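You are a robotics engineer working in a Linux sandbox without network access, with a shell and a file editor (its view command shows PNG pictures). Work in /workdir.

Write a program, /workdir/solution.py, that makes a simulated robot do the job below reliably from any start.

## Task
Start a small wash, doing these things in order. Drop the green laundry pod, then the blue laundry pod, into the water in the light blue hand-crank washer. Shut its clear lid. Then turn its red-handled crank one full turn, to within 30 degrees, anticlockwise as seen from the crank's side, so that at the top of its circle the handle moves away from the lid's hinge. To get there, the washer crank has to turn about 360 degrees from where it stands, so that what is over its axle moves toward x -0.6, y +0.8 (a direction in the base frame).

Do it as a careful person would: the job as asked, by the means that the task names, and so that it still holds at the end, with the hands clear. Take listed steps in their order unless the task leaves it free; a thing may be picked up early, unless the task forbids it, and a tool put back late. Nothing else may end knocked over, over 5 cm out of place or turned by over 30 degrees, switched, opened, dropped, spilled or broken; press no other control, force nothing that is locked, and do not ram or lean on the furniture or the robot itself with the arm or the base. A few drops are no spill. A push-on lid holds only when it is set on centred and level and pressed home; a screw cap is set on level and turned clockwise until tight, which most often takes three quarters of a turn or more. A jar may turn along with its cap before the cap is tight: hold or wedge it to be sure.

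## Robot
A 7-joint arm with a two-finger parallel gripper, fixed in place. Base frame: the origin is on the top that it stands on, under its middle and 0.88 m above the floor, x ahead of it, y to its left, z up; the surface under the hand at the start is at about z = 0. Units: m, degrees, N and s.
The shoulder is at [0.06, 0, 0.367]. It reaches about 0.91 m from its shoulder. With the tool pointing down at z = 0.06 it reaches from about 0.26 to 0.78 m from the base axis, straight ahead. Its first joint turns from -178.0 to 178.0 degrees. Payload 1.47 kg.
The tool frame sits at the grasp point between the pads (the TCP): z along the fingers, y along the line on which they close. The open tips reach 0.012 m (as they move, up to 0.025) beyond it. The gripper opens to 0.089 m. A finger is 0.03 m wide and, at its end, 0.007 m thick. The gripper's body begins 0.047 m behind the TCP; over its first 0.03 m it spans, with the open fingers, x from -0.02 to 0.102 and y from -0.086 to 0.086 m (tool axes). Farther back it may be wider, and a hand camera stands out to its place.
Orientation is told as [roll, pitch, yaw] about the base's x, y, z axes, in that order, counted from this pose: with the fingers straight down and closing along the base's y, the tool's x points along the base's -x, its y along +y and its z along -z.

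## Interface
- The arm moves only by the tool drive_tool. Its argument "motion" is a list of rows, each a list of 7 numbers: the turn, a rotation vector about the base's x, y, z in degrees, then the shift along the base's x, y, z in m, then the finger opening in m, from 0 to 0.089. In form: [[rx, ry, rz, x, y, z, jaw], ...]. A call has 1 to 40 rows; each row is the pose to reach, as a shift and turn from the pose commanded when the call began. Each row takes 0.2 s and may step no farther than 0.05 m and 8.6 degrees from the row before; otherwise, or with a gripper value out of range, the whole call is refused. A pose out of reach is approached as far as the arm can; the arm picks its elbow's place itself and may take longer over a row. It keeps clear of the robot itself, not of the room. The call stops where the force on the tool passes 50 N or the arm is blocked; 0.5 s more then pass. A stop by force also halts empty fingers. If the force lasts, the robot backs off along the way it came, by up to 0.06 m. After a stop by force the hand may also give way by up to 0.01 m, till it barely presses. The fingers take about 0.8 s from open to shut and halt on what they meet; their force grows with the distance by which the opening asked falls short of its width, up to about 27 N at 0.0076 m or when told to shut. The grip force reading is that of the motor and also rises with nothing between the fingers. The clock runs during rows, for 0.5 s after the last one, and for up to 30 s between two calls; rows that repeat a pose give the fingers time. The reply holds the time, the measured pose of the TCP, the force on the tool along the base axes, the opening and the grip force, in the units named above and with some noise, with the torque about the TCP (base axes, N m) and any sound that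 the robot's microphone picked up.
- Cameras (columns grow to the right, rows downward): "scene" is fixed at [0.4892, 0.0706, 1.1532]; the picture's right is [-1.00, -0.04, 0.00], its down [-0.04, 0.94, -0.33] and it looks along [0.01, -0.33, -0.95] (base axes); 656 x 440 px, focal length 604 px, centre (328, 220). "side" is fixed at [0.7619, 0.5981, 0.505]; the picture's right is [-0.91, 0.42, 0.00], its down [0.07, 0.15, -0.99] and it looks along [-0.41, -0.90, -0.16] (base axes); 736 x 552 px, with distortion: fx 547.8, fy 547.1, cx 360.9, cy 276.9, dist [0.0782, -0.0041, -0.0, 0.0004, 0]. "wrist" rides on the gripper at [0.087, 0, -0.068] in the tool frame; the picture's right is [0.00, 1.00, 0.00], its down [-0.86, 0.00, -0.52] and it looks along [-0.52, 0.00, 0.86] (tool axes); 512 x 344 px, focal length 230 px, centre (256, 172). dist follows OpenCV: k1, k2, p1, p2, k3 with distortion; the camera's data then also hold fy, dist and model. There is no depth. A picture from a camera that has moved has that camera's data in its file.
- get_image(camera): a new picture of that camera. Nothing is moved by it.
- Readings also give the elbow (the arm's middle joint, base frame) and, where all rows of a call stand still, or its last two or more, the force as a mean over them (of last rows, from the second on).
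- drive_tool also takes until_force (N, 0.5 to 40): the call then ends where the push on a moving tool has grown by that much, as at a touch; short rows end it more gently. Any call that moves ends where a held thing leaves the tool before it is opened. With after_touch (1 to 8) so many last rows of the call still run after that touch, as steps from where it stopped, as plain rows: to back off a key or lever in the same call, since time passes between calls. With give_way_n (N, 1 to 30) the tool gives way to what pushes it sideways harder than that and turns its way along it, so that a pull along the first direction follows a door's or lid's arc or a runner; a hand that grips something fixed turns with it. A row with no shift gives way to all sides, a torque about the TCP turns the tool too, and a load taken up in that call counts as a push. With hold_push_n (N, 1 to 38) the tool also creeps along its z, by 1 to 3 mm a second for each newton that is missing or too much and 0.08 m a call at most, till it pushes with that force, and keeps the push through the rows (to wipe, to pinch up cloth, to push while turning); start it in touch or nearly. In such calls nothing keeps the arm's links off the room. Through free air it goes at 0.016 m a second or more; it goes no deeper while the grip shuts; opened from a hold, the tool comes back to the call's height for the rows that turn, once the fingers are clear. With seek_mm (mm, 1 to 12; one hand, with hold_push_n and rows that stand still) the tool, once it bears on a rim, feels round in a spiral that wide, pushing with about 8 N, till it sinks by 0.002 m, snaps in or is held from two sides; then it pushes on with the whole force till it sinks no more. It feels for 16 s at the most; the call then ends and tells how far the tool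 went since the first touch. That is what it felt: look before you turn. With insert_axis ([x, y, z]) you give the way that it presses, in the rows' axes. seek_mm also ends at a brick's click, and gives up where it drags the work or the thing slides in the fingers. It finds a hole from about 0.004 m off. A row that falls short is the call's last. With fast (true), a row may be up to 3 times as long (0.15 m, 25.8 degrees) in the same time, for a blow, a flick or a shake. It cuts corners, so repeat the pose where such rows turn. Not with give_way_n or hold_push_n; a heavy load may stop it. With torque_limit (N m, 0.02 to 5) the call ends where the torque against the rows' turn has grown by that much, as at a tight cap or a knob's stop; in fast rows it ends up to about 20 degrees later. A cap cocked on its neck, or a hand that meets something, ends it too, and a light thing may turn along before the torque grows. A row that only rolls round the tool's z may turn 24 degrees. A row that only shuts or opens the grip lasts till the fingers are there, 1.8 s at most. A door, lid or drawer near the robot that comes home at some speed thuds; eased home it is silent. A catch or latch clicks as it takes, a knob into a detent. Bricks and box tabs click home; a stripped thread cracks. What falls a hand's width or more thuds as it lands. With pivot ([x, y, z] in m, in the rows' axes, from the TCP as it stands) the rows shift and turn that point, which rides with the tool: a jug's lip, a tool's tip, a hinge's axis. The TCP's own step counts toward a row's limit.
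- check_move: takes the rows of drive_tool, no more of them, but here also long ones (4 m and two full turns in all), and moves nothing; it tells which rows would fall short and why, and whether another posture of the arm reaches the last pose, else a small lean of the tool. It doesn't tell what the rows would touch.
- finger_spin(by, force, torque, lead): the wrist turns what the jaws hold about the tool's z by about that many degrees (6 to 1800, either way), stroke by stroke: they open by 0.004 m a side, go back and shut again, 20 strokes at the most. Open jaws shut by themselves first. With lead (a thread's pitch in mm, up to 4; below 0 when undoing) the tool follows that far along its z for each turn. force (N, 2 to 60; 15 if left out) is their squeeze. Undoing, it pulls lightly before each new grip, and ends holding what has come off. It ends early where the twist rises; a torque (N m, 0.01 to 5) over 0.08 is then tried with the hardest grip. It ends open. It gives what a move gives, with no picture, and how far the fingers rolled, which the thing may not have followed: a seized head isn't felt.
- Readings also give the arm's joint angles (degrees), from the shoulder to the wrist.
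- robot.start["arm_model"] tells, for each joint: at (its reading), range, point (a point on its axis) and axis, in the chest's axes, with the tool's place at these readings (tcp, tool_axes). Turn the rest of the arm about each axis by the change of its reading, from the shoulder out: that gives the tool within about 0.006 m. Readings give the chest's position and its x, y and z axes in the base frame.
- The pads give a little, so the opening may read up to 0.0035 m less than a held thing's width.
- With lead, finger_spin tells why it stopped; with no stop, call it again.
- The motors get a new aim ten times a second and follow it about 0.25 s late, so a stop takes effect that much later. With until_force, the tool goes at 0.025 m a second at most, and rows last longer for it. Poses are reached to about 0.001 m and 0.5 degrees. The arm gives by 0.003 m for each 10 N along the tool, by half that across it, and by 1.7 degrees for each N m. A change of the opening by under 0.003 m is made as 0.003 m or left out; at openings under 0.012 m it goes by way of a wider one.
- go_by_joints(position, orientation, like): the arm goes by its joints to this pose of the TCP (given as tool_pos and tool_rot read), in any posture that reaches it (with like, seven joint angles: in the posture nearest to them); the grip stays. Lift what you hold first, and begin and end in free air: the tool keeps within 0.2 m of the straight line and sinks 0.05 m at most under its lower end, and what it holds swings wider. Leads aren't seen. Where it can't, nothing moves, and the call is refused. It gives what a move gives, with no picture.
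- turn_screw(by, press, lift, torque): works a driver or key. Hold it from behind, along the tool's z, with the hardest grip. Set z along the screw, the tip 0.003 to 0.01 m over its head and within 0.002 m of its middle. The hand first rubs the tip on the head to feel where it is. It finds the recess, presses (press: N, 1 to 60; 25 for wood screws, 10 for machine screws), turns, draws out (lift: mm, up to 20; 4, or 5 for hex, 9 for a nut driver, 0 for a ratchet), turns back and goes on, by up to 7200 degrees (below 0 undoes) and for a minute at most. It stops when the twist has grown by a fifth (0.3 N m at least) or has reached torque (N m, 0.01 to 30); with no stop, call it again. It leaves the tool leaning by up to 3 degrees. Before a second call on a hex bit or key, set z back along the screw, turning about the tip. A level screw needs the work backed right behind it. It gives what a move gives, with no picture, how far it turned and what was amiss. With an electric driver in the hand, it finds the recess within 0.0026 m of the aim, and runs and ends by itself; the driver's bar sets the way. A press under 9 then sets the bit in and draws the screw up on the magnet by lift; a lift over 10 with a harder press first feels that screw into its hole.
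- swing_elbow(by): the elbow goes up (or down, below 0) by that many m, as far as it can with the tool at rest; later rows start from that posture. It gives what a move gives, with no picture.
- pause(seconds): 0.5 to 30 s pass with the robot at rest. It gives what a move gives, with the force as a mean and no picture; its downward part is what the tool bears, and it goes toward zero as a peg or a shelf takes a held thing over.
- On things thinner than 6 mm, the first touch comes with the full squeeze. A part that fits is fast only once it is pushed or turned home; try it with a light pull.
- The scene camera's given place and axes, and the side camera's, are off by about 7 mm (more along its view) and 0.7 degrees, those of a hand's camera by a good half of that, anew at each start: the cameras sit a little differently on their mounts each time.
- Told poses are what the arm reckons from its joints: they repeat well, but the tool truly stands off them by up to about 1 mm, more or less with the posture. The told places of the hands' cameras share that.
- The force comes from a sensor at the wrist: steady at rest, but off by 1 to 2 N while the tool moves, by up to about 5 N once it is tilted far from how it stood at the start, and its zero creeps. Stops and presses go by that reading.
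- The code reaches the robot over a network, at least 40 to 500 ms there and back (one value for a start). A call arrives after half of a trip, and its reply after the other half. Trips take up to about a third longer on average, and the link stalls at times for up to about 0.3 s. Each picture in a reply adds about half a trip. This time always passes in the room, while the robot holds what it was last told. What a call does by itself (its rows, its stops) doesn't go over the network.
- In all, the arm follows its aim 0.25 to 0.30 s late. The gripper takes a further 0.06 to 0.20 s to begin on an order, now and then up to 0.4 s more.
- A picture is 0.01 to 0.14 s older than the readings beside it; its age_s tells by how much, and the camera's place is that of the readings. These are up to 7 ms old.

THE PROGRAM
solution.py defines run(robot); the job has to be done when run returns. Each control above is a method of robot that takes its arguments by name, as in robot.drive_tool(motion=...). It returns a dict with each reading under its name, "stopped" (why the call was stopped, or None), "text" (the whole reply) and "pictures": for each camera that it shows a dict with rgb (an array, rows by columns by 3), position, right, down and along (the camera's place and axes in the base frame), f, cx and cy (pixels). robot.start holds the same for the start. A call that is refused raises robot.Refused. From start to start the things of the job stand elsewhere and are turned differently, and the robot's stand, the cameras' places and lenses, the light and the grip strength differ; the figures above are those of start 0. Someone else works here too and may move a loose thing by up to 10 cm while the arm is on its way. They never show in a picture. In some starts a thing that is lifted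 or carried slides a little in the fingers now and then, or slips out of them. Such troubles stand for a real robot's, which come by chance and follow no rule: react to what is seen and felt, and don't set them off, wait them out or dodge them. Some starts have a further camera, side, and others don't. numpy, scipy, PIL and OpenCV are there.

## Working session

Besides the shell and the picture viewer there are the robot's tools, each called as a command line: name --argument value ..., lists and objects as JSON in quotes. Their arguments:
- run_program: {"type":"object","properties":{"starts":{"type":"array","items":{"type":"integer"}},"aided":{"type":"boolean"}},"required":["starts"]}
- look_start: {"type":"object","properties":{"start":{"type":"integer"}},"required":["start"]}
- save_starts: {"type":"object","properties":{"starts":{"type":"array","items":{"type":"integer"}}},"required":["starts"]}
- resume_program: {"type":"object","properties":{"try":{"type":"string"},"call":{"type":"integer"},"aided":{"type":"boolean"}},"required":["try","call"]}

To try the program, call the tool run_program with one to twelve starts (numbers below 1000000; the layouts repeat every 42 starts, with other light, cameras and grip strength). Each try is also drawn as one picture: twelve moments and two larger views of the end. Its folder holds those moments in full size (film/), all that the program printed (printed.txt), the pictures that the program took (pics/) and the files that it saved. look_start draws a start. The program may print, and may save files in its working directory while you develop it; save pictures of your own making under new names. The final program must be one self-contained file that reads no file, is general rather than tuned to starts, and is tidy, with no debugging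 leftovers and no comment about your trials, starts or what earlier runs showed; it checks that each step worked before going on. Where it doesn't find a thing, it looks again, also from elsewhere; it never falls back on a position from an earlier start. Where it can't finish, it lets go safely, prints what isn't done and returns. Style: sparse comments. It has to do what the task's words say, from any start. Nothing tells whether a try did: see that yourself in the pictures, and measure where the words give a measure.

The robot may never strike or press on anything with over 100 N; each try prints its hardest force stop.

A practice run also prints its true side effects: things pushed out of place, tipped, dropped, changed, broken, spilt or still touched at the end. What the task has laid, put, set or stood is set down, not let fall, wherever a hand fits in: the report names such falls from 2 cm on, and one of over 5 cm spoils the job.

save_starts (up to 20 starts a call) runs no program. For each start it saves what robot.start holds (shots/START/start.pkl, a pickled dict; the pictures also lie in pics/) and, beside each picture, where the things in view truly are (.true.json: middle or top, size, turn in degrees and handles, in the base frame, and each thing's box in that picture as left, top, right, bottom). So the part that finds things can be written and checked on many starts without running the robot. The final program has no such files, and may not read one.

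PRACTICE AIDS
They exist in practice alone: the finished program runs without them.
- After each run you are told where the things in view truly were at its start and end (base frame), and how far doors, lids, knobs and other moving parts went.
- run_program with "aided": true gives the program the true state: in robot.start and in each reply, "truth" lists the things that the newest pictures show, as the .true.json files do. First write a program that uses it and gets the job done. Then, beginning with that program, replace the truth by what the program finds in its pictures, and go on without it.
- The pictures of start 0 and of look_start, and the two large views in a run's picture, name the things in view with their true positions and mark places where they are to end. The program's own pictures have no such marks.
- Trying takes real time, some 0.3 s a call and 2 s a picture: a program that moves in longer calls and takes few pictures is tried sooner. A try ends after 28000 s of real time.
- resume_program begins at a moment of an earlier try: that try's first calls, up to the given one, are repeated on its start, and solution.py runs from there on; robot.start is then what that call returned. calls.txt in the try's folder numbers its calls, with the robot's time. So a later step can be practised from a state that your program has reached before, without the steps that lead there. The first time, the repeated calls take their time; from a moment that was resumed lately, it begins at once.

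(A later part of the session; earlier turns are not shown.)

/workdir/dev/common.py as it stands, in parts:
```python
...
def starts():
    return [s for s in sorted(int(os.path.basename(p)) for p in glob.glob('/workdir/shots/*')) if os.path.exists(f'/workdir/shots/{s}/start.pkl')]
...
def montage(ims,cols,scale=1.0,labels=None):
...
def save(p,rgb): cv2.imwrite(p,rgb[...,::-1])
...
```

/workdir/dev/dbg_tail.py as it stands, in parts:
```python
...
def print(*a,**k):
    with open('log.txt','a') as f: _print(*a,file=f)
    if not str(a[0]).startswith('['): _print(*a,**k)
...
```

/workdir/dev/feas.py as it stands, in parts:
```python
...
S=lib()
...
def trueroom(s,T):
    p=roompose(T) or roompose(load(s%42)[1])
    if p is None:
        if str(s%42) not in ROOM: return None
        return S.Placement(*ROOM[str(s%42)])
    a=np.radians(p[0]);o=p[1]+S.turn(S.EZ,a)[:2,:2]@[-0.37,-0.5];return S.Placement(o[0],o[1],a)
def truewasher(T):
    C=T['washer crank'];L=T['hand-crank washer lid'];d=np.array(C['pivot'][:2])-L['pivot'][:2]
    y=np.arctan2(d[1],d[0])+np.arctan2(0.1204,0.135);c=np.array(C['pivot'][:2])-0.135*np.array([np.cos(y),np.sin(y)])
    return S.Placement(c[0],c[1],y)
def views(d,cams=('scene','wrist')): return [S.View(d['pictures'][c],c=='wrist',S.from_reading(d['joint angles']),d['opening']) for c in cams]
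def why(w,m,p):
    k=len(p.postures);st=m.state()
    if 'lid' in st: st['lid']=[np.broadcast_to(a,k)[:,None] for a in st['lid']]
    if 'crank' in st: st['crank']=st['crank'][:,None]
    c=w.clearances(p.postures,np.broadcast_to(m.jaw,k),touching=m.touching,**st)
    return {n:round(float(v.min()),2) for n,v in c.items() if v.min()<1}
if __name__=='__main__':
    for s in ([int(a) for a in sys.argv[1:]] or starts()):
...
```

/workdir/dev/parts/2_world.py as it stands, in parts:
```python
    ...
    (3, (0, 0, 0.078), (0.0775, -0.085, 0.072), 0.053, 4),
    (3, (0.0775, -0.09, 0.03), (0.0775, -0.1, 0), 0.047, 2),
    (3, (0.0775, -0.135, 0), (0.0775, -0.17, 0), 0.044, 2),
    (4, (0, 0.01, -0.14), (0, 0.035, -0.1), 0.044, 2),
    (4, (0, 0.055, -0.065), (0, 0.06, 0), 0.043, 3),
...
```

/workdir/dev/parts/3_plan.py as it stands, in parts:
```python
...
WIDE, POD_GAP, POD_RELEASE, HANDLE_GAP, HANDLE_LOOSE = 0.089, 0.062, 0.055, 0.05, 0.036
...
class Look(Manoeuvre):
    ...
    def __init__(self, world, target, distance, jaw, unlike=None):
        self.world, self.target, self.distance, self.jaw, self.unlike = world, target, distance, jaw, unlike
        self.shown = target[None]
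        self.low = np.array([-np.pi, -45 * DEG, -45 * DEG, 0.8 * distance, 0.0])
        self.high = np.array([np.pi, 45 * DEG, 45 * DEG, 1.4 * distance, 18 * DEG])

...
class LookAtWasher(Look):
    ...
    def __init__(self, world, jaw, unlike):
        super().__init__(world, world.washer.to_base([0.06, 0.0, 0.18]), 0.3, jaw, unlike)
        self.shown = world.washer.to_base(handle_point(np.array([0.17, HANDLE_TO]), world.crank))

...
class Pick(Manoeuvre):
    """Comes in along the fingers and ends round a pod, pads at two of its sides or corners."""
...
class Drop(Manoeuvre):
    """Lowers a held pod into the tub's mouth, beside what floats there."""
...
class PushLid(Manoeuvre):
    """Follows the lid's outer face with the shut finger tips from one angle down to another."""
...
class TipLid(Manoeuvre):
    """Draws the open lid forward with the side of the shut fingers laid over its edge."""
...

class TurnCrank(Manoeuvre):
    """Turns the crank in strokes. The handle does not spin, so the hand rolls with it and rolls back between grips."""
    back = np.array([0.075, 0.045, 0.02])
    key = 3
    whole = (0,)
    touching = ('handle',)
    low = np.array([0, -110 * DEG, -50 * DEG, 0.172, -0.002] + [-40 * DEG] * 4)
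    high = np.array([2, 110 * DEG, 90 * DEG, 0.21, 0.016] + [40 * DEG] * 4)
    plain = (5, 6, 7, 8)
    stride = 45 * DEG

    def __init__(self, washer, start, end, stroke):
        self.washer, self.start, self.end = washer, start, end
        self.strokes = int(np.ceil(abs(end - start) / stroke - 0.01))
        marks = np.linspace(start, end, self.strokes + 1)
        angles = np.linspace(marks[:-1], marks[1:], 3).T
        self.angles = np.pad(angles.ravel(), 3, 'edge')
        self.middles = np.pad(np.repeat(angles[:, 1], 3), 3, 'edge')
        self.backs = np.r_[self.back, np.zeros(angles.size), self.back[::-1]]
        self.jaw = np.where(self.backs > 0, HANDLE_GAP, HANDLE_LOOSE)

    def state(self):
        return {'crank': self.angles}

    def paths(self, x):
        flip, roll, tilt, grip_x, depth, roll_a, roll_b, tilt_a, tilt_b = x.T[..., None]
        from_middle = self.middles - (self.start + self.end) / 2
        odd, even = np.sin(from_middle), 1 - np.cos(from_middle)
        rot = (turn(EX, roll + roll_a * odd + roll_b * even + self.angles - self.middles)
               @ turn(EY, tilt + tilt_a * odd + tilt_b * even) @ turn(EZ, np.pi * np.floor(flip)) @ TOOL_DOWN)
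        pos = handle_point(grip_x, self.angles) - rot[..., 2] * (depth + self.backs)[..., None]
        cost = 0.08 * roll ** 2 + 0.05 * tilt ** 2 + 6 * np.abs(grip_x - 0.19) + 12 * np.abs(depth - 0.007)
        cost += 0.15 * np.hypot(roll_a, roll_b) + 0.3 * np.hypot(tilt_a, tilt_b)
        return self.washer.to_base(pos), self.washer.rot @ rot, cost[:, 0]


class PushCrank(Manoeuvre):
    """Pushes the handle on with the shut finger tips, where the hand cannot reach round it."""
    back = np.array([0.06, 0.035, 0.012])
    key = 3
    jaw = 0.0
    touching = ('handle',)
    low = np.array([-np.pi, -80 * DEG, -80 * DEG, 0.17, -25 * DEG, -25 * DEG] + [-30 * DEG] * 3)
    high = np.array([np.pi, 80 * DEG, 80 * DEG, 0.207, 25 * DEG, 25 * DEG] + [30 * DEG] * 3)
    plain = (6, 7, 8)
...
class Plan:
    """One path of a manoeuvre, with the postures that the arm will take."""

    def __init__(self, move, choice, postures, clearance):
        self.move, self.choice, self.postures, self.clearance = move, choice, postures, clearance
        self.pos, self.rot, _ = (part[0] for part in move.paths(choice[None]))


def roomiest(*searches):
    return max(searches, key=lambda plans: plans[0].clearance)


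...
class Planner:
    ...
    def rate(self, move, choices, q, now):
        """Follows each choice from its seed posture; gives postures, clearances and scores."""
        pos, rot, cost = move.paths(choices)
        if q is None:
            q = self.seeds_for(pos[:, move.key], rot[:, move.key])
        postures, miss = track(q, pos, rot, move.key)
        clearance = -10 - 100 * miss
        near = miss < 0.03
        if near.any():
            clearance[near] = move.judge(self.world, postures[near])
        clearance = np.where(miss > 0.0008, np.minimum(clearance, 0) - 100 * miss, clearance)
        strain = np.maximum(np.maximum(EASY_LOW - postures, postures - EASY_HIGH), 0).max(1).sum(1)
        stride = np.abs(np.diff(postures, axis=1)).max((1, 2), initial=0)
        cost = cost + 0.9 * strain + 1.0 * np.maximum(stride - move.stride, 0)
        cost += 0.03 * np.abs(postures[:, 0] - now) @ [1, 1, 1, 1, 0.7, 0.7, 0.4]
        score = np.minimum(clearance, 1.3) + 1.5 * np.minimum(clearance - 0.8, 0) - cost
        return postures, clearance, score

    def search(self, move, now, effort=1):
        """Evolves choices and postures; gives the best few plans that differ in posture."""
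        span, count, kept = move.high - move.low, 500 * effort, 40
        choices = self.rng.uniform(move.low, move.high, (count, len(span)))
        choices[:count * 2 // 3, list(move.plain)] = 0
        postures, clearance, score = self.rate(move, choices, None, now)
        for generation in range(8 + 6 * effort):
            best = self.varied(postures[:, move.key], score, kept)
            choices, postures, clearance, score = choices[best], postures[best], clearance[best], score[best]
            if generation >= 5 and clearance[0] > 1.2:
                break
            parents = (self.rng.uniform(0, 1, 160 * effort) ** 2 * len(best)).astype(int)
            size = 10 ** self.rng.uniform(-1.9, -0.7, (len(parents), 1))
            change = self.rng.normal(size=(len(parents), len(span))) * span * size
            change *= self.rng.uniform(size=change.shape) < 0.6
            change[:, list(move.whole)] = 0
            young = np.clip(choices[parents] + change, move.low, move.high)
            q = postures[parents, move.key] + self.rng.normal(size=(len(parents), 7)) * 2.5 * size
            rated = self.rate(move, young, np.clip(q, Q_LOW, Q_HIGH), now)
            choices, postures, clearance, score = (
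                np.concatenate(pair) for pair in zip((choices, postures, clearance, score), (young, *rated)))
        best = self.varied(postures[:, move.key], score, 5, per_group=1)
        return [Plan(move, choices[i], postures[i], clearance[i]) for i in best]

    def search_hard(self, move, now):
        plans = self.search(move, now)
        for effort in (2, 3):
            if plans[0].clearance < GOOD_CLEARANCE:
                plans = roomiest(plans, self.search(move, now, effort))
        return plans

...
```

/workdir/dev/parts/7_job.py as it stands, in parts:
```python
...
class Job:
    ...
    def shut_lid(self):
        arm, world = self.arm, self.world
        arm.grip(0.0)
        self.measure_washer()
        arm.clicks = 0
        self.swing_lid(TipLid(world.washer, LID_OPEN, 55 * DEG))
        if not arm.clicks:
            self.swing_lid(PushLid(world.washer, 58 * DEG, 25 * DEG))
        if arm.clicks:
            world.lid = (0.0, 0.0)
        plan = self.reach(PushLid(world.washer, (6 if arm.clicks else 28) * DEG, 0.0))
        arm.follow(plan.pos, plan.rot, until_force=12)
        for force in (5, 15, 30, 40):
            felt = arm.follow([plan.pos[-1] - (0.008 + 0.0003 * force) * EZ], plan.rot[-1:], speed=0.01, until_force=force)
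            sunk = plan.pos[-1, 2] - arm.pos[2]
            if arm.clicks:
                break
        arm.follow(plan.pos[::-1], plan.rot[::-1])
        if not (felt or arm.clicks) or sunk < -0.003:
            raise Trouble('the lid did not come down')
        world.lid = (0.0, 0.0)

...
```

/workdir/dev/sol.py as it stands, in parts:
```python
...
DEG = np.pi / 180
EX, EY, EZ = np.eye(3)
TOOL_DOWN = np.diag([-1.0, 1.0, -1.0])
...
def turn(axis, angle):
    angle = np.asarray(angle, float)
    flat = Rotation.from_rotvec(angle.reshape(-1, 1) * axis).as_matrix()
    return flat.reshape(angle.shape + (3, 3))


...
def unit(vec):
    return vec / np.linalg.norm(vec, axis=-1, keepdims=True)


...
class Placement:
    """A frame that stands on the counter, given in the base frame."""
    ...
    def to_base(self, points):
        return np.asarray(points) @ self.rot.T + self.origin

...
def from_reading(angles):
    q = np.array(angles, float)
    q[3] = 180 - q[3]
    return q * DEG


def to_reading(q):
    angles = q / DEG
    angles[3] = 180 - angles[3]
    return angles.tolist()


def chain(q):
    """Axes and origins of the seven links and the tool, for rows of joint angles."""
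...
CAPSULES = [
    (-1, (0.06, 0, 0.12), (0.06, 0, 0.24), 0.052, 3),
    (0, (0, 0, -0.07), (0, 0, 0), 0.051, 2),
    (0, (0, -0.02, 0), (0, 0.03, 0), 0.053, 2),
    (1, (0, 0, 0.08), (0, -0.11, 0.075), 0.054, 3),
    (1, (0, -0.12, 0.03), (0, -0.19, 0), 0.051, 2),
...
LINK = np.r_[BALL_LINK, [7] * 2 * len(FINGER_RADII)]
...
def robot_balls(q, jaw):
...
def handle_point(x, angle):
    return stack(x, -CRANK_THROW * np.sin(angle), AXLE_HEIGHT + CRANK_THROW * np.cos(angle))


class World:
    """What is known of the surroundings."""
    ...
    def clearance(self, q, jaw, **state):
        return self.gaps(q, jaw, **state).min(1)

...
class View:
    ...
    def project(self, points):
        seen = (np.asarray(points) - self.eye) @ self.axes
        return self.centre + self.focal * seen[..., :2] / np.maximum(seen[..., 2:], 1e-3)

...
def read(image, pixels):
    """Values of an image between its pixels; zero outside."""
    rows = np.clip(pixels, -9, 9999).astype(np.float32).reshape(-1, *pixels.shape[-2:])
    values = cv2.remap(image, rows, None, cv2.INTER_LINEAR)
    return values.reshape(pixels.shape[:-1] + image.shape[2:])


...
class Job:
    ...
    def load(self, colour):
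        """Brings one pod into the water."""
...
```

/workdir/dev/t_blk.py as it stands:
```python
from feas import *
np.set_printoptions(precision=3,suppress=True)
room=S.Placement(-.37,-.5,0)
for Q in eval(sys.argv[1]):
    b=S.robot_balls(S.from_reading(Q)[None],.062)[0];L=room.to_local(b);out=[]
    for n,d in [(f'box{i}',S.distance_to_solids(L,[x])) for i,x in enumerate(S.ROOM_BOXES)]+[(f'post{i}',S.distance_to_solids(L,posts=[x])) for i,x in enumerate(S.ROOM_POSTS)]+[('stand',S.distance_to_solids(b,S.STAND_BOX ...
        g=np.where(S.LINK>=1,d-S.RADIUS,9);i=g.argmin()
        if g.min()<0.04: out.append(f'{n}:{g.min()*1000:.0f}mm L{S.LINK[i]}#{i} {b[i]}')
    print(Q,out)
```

View /tmp/m.png

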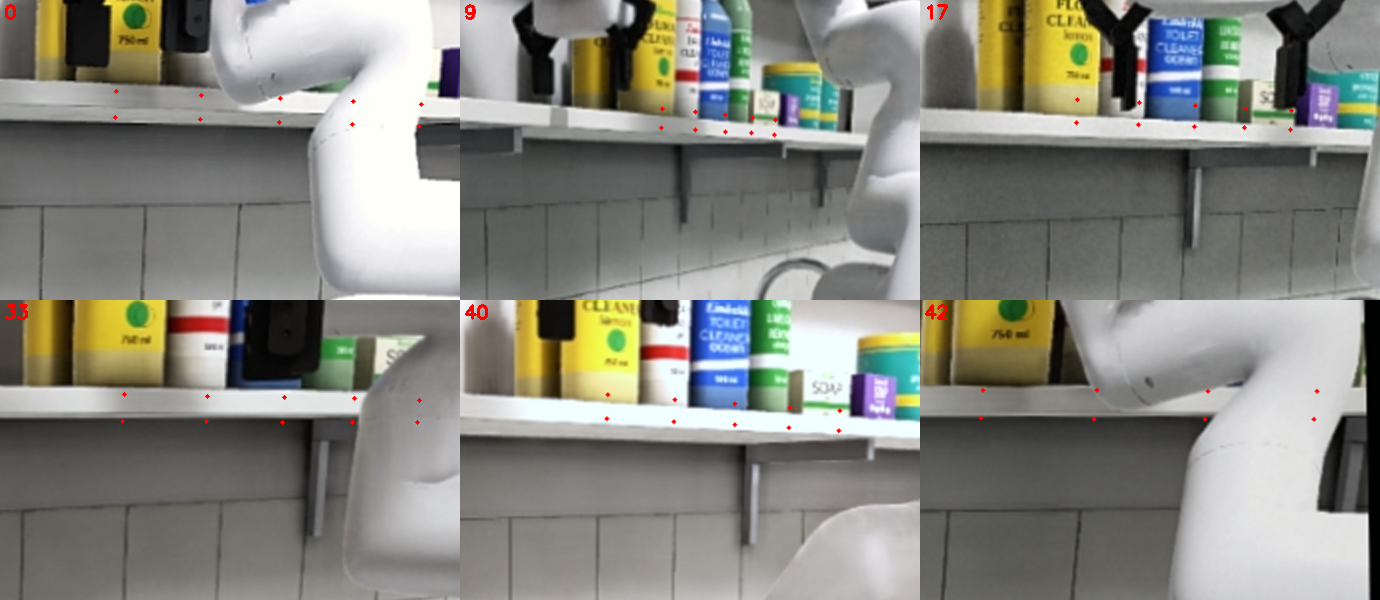

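```bash
cd /workdir/dev; python - <<'E'
from feas import *
c=[]
for s in starts():
    d,T=load(s);q=S.from_reading(d['joint angles']);b=S.robot_balls(q[None],.089)[0];R,O=S.chain(q[None])
    for cam in ('side','scene'):
        if cam not in d['pictures']: continue
        P=d['pictures'][cam];eye=np.array(P['position']);ax=np.array([P[n] for n in('right','down','along')]).T
        m=b[20];l=(m-eye)@ax;p=np.array([P['cx'],P['cy']])+P['f']*l[:2]/l[2];h,w=P['rgb'].shape[:2]
        if l[2]>.2 and 90<p[0]<w-90 and 80<p[1]<h-80:
            c.append((s,cam,S.unit(m-eye)@R[0,3],l[2]))
sel=[]
for k,sg in ((0,1),(0,-1),(2,1),(2,-1),(1,1),(1,-1)):
    sel.append(max(c,key=lambda e:sg*e[2][k]-.15*e[3]))
ims=[];lab=[]
for s,cam,dr,dep in sel:
    d,T=load(s);q=S.from_reading(d['joint angles']);b=S.robot_balls(q[None],.089)[0];v=views(d,(cam,))[0]
    z=1100*dep/v.focal[0];im=cv2.resize(np.clip(v.rgb*255,0,255).astype(np.uint8),None,fx=z,fy=z,interpolation=cv2.INTER_CUBIC)
    for i,(p,cc,r) in enumerate(zip(v.project(b),b,S.RADIUS)):
        if S.LINK[i] in(2,3,4): cv2.circle(im,tuple(int(z*(x+.5)) for x in p),int(z*v.focal[0]*r/((cc-v.eye)@v.axes[:,2])),(255,0,0) if S.LINK[i]==3 else (0,160,255),1)
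    p=v.project(b[20]);ims.append(cv2.getRectSubPix(im,(400,360),(float(z*p[0]),float(z*p[1]))));lab.append(f'{s} {dr.round(1)}')
save('/tmp/m.png',montage(ims,3,1,lab))
E
```

```text
(no output)
```

View /tmp/m.png

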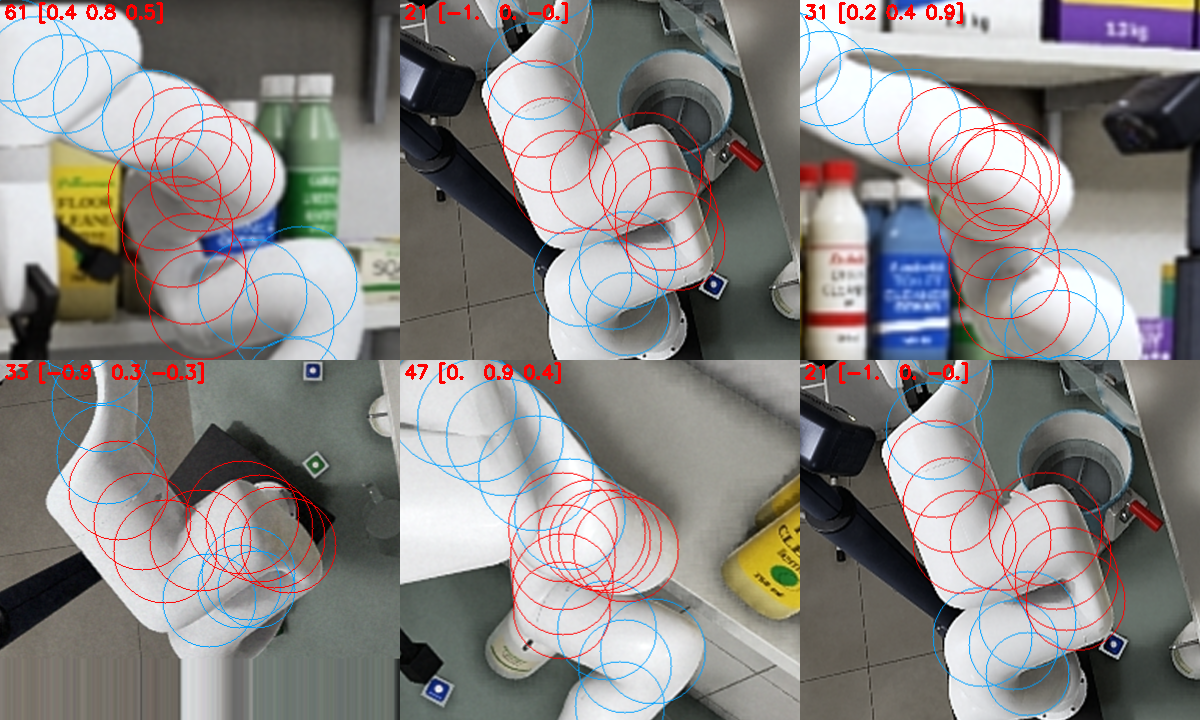

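```bash
cd /workdir/dev; cat > t_link.py <<'E'
from feas import *
def panel(s,cam,link,pts,centre,size=(600,480),scale=1900,grid=None):
    d,T=load(s);q=S.from_reading(d['joint angles']);b=S.robot_balls(q[None],.089)[0];v=views(d,(cam,))[0];R,O=S.chain(q[None])
    W=lambda p:np.asarray(p,float)@R[0,link].T+O[0,link]
    dep=(W(centre)-v.eye)@v.axes[:,2];z=scale*dep/v.focal[0]
    im=cv2.resize(np.clip(v.rgb*255,0,255).astype(np.uint8),None,fx=z,fy=z,interpolation=cv2.INTER_CUBIC)
    px=lambda p:tuple(int(z*(x+.5)) for x in v.project(p))
    mask=np.zeros(im.shape[:2],np.uint8)
    for i,(cc,r) in enumerate(zip(b,S.RADIUS)):
        if (cc-v.eye)@v.axes[:,2]>.1: cv2.circle(mask,px(cc),int(z*v.focal[0]*r/((cc-v.eye)@v.axes[:,2])),255,-1)
    cv2.drawContours(im,cv2.findContours(mask,cv2.RETR_LIST,cv2.CHAIN_APPROX_NONE)[0],-1,(255,0,0),1)
    for p,t in pts:
        cv2.circle(im,px(W(p)),2,(0,0,255),-1)
        if t: cv2.putText(im,t,px(W(p)),0,.35,(0,0,200))
    return cv2.getRectSubPix(im,size,tuple(map(float,px(W(centre)))))
if __name__=='__main__':
    g=[((0.0775,y/100,z/100),f'{y},{z}' if z in(-4,4,12) and y%4==0 else '') for y in range(-26,1,2) for z in range(-6,13,2)]
    g2=[((x/100,y/100,0),f'{x},{y}' if x%4==0 and y%4==0 else '') for y in range(-24,1,2) for x in range(2,13,2)]
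    save('/tmp/m.png',np.hstack([panel(21,'scene',3,g,(.0775,-.13,.02),(650,620)),panel(31,'side',3,g2,(.0775,-.1,0),(650,620))]))
E
python t_link.py
```

```text
(no output)
```

View /tmp/m.png

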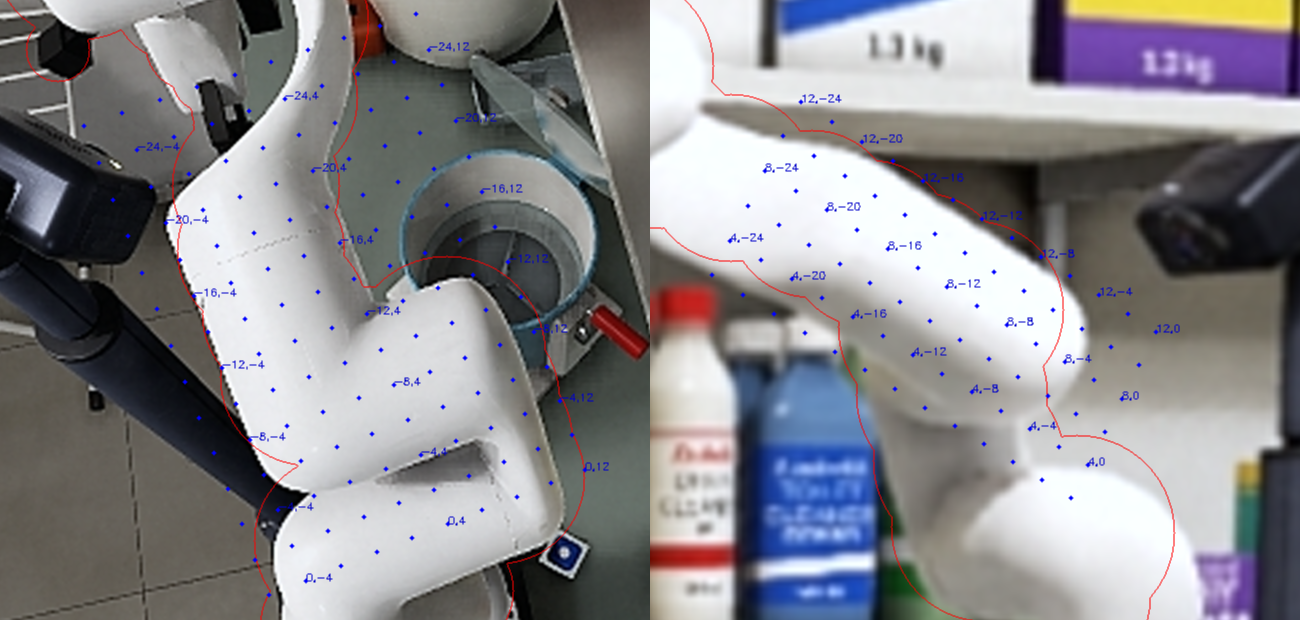

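```bash
cd /workdir/dev; python - <<'E'
p='parts/2_world.py';s=open(p).read()
s=s.replace('''    (3, (0.0775, -0.09, 0.03), (0.0775, -0.1, 0), 0.047, 2),
    (3, (0.0775, -0.135, 0), (0.0775, -0.17, 0), 0.044, 2),
    (4, (0, 0.01, -0.14), (0, 0.035, -0.1), 0.044, 2),''','''    (3, (0.0775, -0.08, 0.03), (0.0775, -0.075, -0.006), 0.047, 2),
    (3, (0.0775, -0.11, 0), (0.0775, -0.17, 0), 0.044, 3),
    (4, (0, 0.003, -0.14), (0, 0.035, -0.1), 0.044, 2),''')
open(p,'w').write(s)
E
python t_blk.py "[[44.5,-32.8,-51.7,139.8,-34.3,41.5,-149.2],[-150.8, 42.1, 70.3, 154.5, 117.5, -56.6, 60.3]]"; python - <<'E'
from t_link import *
c=[]
for s in starts():
    d,T=load(s);q=S.from_reading(d['joint angles']);R,O=S.chain(q[None])
    for cam in ('side','scene'):
        if cam not in d['pictures']: continue
        P=d['pictures'][cam];eye=np.array(P['position']);ax=np.array([P[n] for n in('right','down','along')]).T
        for link in (2,5):
            m=O[0,link];l=(m-eye)@ax;p=np.array([P['cx'],P['cy']])+P['f']*l[:2]/l[2];h,w=P['rgb'].shape[:2]
            if l[2]>.25 and 90<p[0]<w-90 and 80<p[1]<h-80: c.append((s,cam,link,S.unit(m-eye)@R[0,link],l[2]))
ims=[]
for link,k,sg in ((2,1,1),(2,1,-1),(2,0,-1),(5,2,1),(5,2,-1),(5,1,1)):
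    s,cam,*_=max((e for e in c if e[2]==link),key=lambda e:sg*e[3][k]-.4*e[4])
    ims.append(panel(s,cam,link,[((0,0,0),f'L{link} s{s}')],(.03,0,-.02*(link==2)),(420,380),1200))
save('/tmp/m.png',montage(ims,3))
E
```

```text
[44.5, -32.8, -51.7, 139.8, -34.3, 41.5, -149.2] ['box2:9mm L3#18 [ 0.066 -0.199  0.617]', 'box4:19mm L3#19 [ 0.103 -0.203  0.626]']
[-150.8, 42.1, 70.3, 154.5, 117.5, -56.6, 60.3] ['box2:-1mm L3#21 [-0.049 -0.23   0.528]', 'box4:30mm L3#21 [-0.049 -0.23   0.528]', 'post2:25mm L7#47 [ 0.009 -0.234  0.182]', 'post3:37mm L7#48 [ 0.027 -0.231  0.179]', 'stand:9mm L7#63 [ 0.024 -0.146  0.095]']
```

View /tmp/m.png

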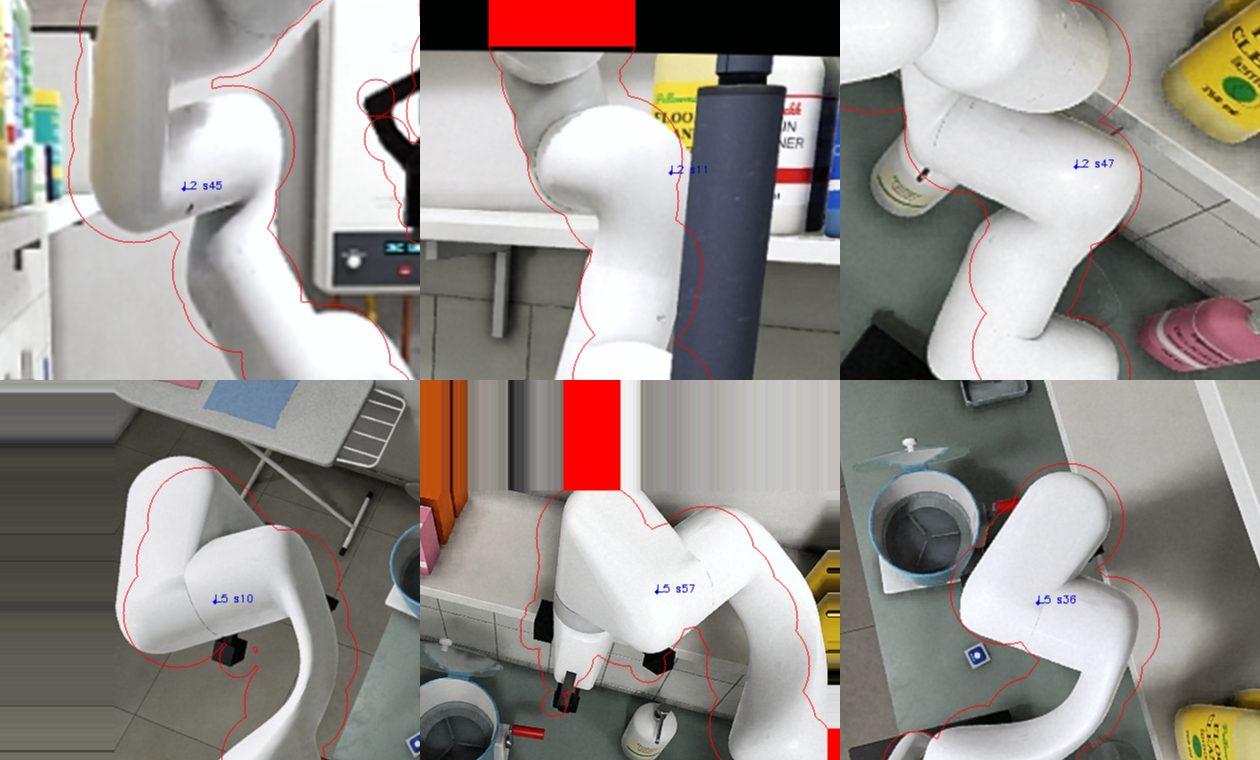

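```bash
cd /workdir/dev && python - <<'E'
p='parts/3_plan.py';s=open(p).read()
s=s.replace('''    def __init__(self, move, choice, postures, clearance):
        self.move, self.choice, self.postures, self.clearance = move, choice, postures, clearance
''','''    def __init__(self, move, choice, postures, clearance, score=0.0):
        self.move, self.choice, self.postures, self.clearance, self.score = move, choice, postures, clearance, score
''')
s=s.replace("return [Plan(move, choices[i], postures[i], clearance[i]) for i in best]","return [Plan(move, choices[i], postures[i], clearance[i], score[i]) for i in best]")
s=s.replace("plans = roomiest(plans, self.search(move, now, effort))","plans = sorted(plans + self.search(move, now, effort), key=lambda plan: -plan.score)")
s=s.replace("score = np.minimum(clearance, 1.3) + 1.5 * np.minimum(clearance - 0.8, 0) - cost","score = np.minimum(clearance, 1.3) + 1.5 * np.minimum(clearance - 0.8, 0) + 4 * np.minimum(clearance - 0.25, 0) - cost")
open(p,'w').write(s)
p='parts/7_job.py';s=open(p).read()
s=s.replace("if not (felt or arm.clicks) or sunk < -0.003:","if not (felt or arm.clicks) or sunk < -0.01:")
open(p,'w').write(s)
E
cat > t_all.py <<'E'
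from feas import *
np.set_printoptions(precision=0,suppress=True)
L=[k for k in starts() if k<42][int(sys.argv[1])::2]
for s in L:
    d,T=load(s);w=S.World();w.room=trueroom(s,T);w.washer=truewasher(T);w.washer_doubt=0.002
    w.pods={str(i):S.Placement(*p['centre'][:2],np.radians(p['yaw'])) for i,p in enumerate(T['pods'])}
    P=S.Planner(w);q=S.from_reading(d['joint angles']);out=[]
    def go(n,m):
        p=P.search_hard(m,q)[0]
        if p.clearance<.7: out.append(f'{n} {p.clearance:.2f} {why(w,m,p)} {np.array(S.to_reading(p.postures[m.key]))}')
    for k,pod in w.pods.items(): go('pick',S.Pick(k,pod,False))
    w.pods={};w.carrying=True;go('drop',S.Drop(w.washer,[]));w.carrying=False
    go('tip',S.TipLid(w.washer,S.LID_OPEN,55*S.DEG));w.lid=(0,0);go('press',S.PushLid(w.washer,6*S.DEG,0))
    if out: print(s,out,flush=True)
E
(OMP_NUM_THREADS=1 python t_all.py 0 > /tmp/a0 & sleep 2; OMP_NUM_THREADS=1 python t_all.py 1 > /tmp/a1; wait); cat /tmp/a0 /tmp/a1
```

```text
18 ["drop 0.56 {'room': 0.79, 'washer': 0.78, 'lid': 0.81} [-63.  48. -17.  80.  60.  73. -93.]"]
37 ["pick 0.64 {'stand': 0.78, 'room': 0.64} [-73.  14. -21. 174. -25.   8.  14.]"]
19 ["pick 0.44 {'stand': 0.87, 'self': 0.44, 'room': 0.44} [-109.   14.   12.  171.   12.   16.  168.]"]
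36 ["pick 0.32 {'stand': 0.32, 'room': 0.32} [-112.   14.   -8.  173.   -8.    7.  156.]"]
```

```bash
cd /workdir/dev && cp -r parts parts_v1 && python - <<'E'
p='parts/3_plan.py';s=open(p).read()
a=s.index('class TurnCrank(Manoeuvre)');b=s.index('class PushCrank(Manoeuvre)')
s=s[:a]+'''class TurnCrank(Manoeuvre):
    """Turns the crank in strokes. The handle does not spin, so the hand rolls with it and rolls back between grips."""
    back = np.array([0.075, 0.045, 0.02])
    key = 3
    whole = (0,)
    touching = ('handle',)
    low = np.array([0, -50 * DEG, 0.172, -0.002, -40 * DEG, -40 * DEG, -110 * DEG, -40 * DEG, -40 * DEG])
    high = np.array([2, 90 * DEG, 0.21, 0.016, 40 * DEG, 40 * DEG, 110 * DEG, 40 * DEG, 40 * DEG])
    plain = (4, 5, 7, 8)
    stride = 45 * DEG
    loose = HANDLE_LOOSE

    def __init__(self, washer, start, end, stroke=30 * DEG):
        self.washer, self.start, self.end = washer, start, end
        marks = np.linspace(start, end, 1 + int(np.ceil(abs(end - start) / stroke - 0.2)))
        angles = np.linspace(marks[:-1], marks[1:], 3).T
        self.angles = np.pad(angles.ravel(), 3, 'edge')
        self.middles = np.pad(np.repeat(angles[:, 1], 3), 3, 'edge')
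        self.from_middle = self.middles - (start + end) / 2
        self.backs = np.r_[self.back, np.zeros(angles.size), self.back[::-1]]
        self.jaw = np.where(self.backs > 0, HANDLE_GAP, HANDLE_LOOSE)

    def state(self):
        return {'crank': self.angles}

    def wave(self, middle, odd, even):
        return middle + odd * np.sin(self.from_middle) + even * (1 - np.cos(self.from_middle))

    def rolls(self, roll, odd, even):
        """The hand's roll round the axle in the middle of each stroke, and its cost."""
        return self.wave(roll, odd, even), 0.08 * roll ** 2 + 0.15 * np.hypot(odd, even)

    def paths(self, x):
        flip, tilt, grip_x, depth, tilt_odd, tilt_even, *rolling = x.T[..., None]
        roll, cost = self.rolls(*rolling)
        rot = (turn(EX, roll + self.angles - self.middles) @ turn(EY, self.wave(tilt, tilt_odd, tilt_even))
               @ turn(EZ, np.pi * np.floor(flip)) @ TOOL_DOWN)
        pos = handle_point(grip_x, self.angles) - rot[..., 2] * (depth + self.backs)[..., None]
        cost += 0.05 * tilt ** 2 + 0.3 * np.hypot(tilt_odd, tilt_even) + 6 * np.abs(grip_x - 0.19) + 12 * np.abs(depth - 0.007)
        return self.washer.to_base(pos), self.washer.rot @ rot, cost[:, 0]


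class GuideCrank(TurnCrank):
    """Leads the handle between loose fingers that face the way it goes, so that nothing drags at the washer."""
    whole = (0, 6)
    low = np.r_[TurnCrank.low[:6], 0, -30 * DEG, -30 * DEG]
    high = np.r_[TurnCrank.high[:3], 0.012, TurnCrank.high[4:6], 2, 30 * DEG, 30 * DEG]
    plain = (4, 5)

    def rolls(self, side, first_slant, last_slant):
        half_turns = np.floor((self.start + self.end) / 2 / np.pi) + np.floor(side)
        share = 0.5 + 0.5 * self.from_middle / (self.from_middle[-1] or 1)
        slant = first_slant + (last_slant - first_slant) * share
        return self.middles - np.pi * half_turns + slant, 0.2 * (first_slant ** 2 + last_slant ** 2)


'''+s[b:]
s=s.replace("    loose = HANDLE_LOOSE\n","")
open(p,'w').write(s)
E
cat > t_guide.py <<'E'
from feas import *
np.set_printoptions(precision=0,suppress=True)
L=eval(sys.argv[1])
for s in L:
    d,T=load(s);w=S.World();w.room=trueroom(s,T);w.washer=truewasher(T);w.washer_doubt=0.002;w.lid=(0,0)
    P=S.Planner(w);q=S.from_reading(d['joint angles']);at=0;out=[];t0=time.time()
    while at<359:
        for span in sorted({min(k,360-at) for k in (180,120,90,60)},reverse=True):
            w.crank=at*S.DEG;m=S.GuideCrank(w.washer,at*S.DEG,(at+span)*S.DEG);p=P.search(m,q)[0]
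            if p.clearance>.7 and p.score>-.2: out.append(f'{at}+{span}:{p.clearance:.1f}/{p.score:.1f}');q=p.postures[-1];break
        else: span=min(60,360-at);out.append(f'{at} CLAMP')
        at+=span
    print(s,out,'t%.0f'%(time.time()-t0),flush=True)
E
(OMP_NUM_THREADS=1 python t_guide.py "[10,0,1,2,3,4,5,7,9,11,12,13]" > /tmp/a0 & sleep 2; OMP_NUM_THREADS=1 python t_guide.py "[14,15,16,17,18,19,20,21,22,23,27,35]" > /tmp/a1; wait); cat /tmp/a0 /tmp/a1 | tr -d "'"
```

```text
10 [0+120:1.1/-0.2, 120+120:1.2/0.0, 240+90:0.8/0.5, 330+30:1.3/1.1] t12
0 [0+120:0.8/-0.2, 120+90:1.0/0.0, 210 CLAMP, 270 CLAMP, 330+30:0.8/0.5] t25
1 [0+180:1.2/0.5, 180+180:1.3/0.8] t4
2 [0+180:1.3/0.8, 180+180:1.4/0.8] t3
3 [0+180:1.1/-0.1, 180+180:1.1/0.6] t6
4 [0+180:1.3/0.8, 180+180:1.3/0.9] t2
5 [0+90:1.3/0.3, 90 CLAMP, 150+120:0.8/0.5, 270+60:0.9/0.6, 330+30:1.2/1.0] t17
7 [0 CLAMP, 60+120:1.2/0.8, 180 CLAMP, 240+120:1.2/0.9] t17
9 [0+120:1.3/0.9, 120+120:1.3/0.3, 240+60:1.2/0.6, 300 CLAMP] t18
11 [0+120:1.3/0.9, 120+120:1.2/0.7, 240+120:1.2/0.5] t11
12 [0+60:0.9/-0.2, 60 CLAMP, 120 CLAMP, 180 CLAMP, 240+120:1.1/0.5] t36
13 [0+90:1.2/0.9, 90 CLAMP, 150+180:1.0/0.2, 330 CLAMP] t13
14 [0+60:1.3/0.7, 60+60:1.0/0.2, 120 CLAMP, 180+120:1.1/0.4, 300+60:1.1/0.5] t26
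15 [0+120:1.2/0.9, 120+120:1.2/0.1, 240+90:1.0/0.1, 330+30:0.8/0.1] t15
16 [0+60:0.8/-0.0, 60 CLAMP, 120 CLAMP, 180 CLAMP, 240+120:1.2/0.6] t27
17 [0+180:1.1/0.3, 180+180:1.4/0.3] t4
18 [0 CLAMP, 60+120:1.4/0.4, 180 CLAMP, 240+120:1.2/0.7] t15
19 [0+60:1.1/0.8, 60+180:1.3/0.7, 240+120:1.3/1.0] t10
20 [0+120:1.2/0.8, 120+180:1.1/0.6, 300+60:1.4/1.0] t8
21 [0 CLAMP, 60 CLAMP, 120 CLAMP, 180 CLAMP, 240 CLAMP, 300 CLAMP] t44
22 [0+180:1.3/0.8, 180+180:1.3/0.9] t3
23 [0 CLAMP, 60+120:1.2/0.8, 180 CLAMP, 240+120:1.2/0.9] t17
27 [0+120:1.3/1.1, 120+180:1.2/1.0, 300+60:1.3/1.1] t7
35 [0 CLAMP, 60 CLAMP, 120 CLAMP, 180 CLAMP, 240+120:1.0/0.3] t30
```

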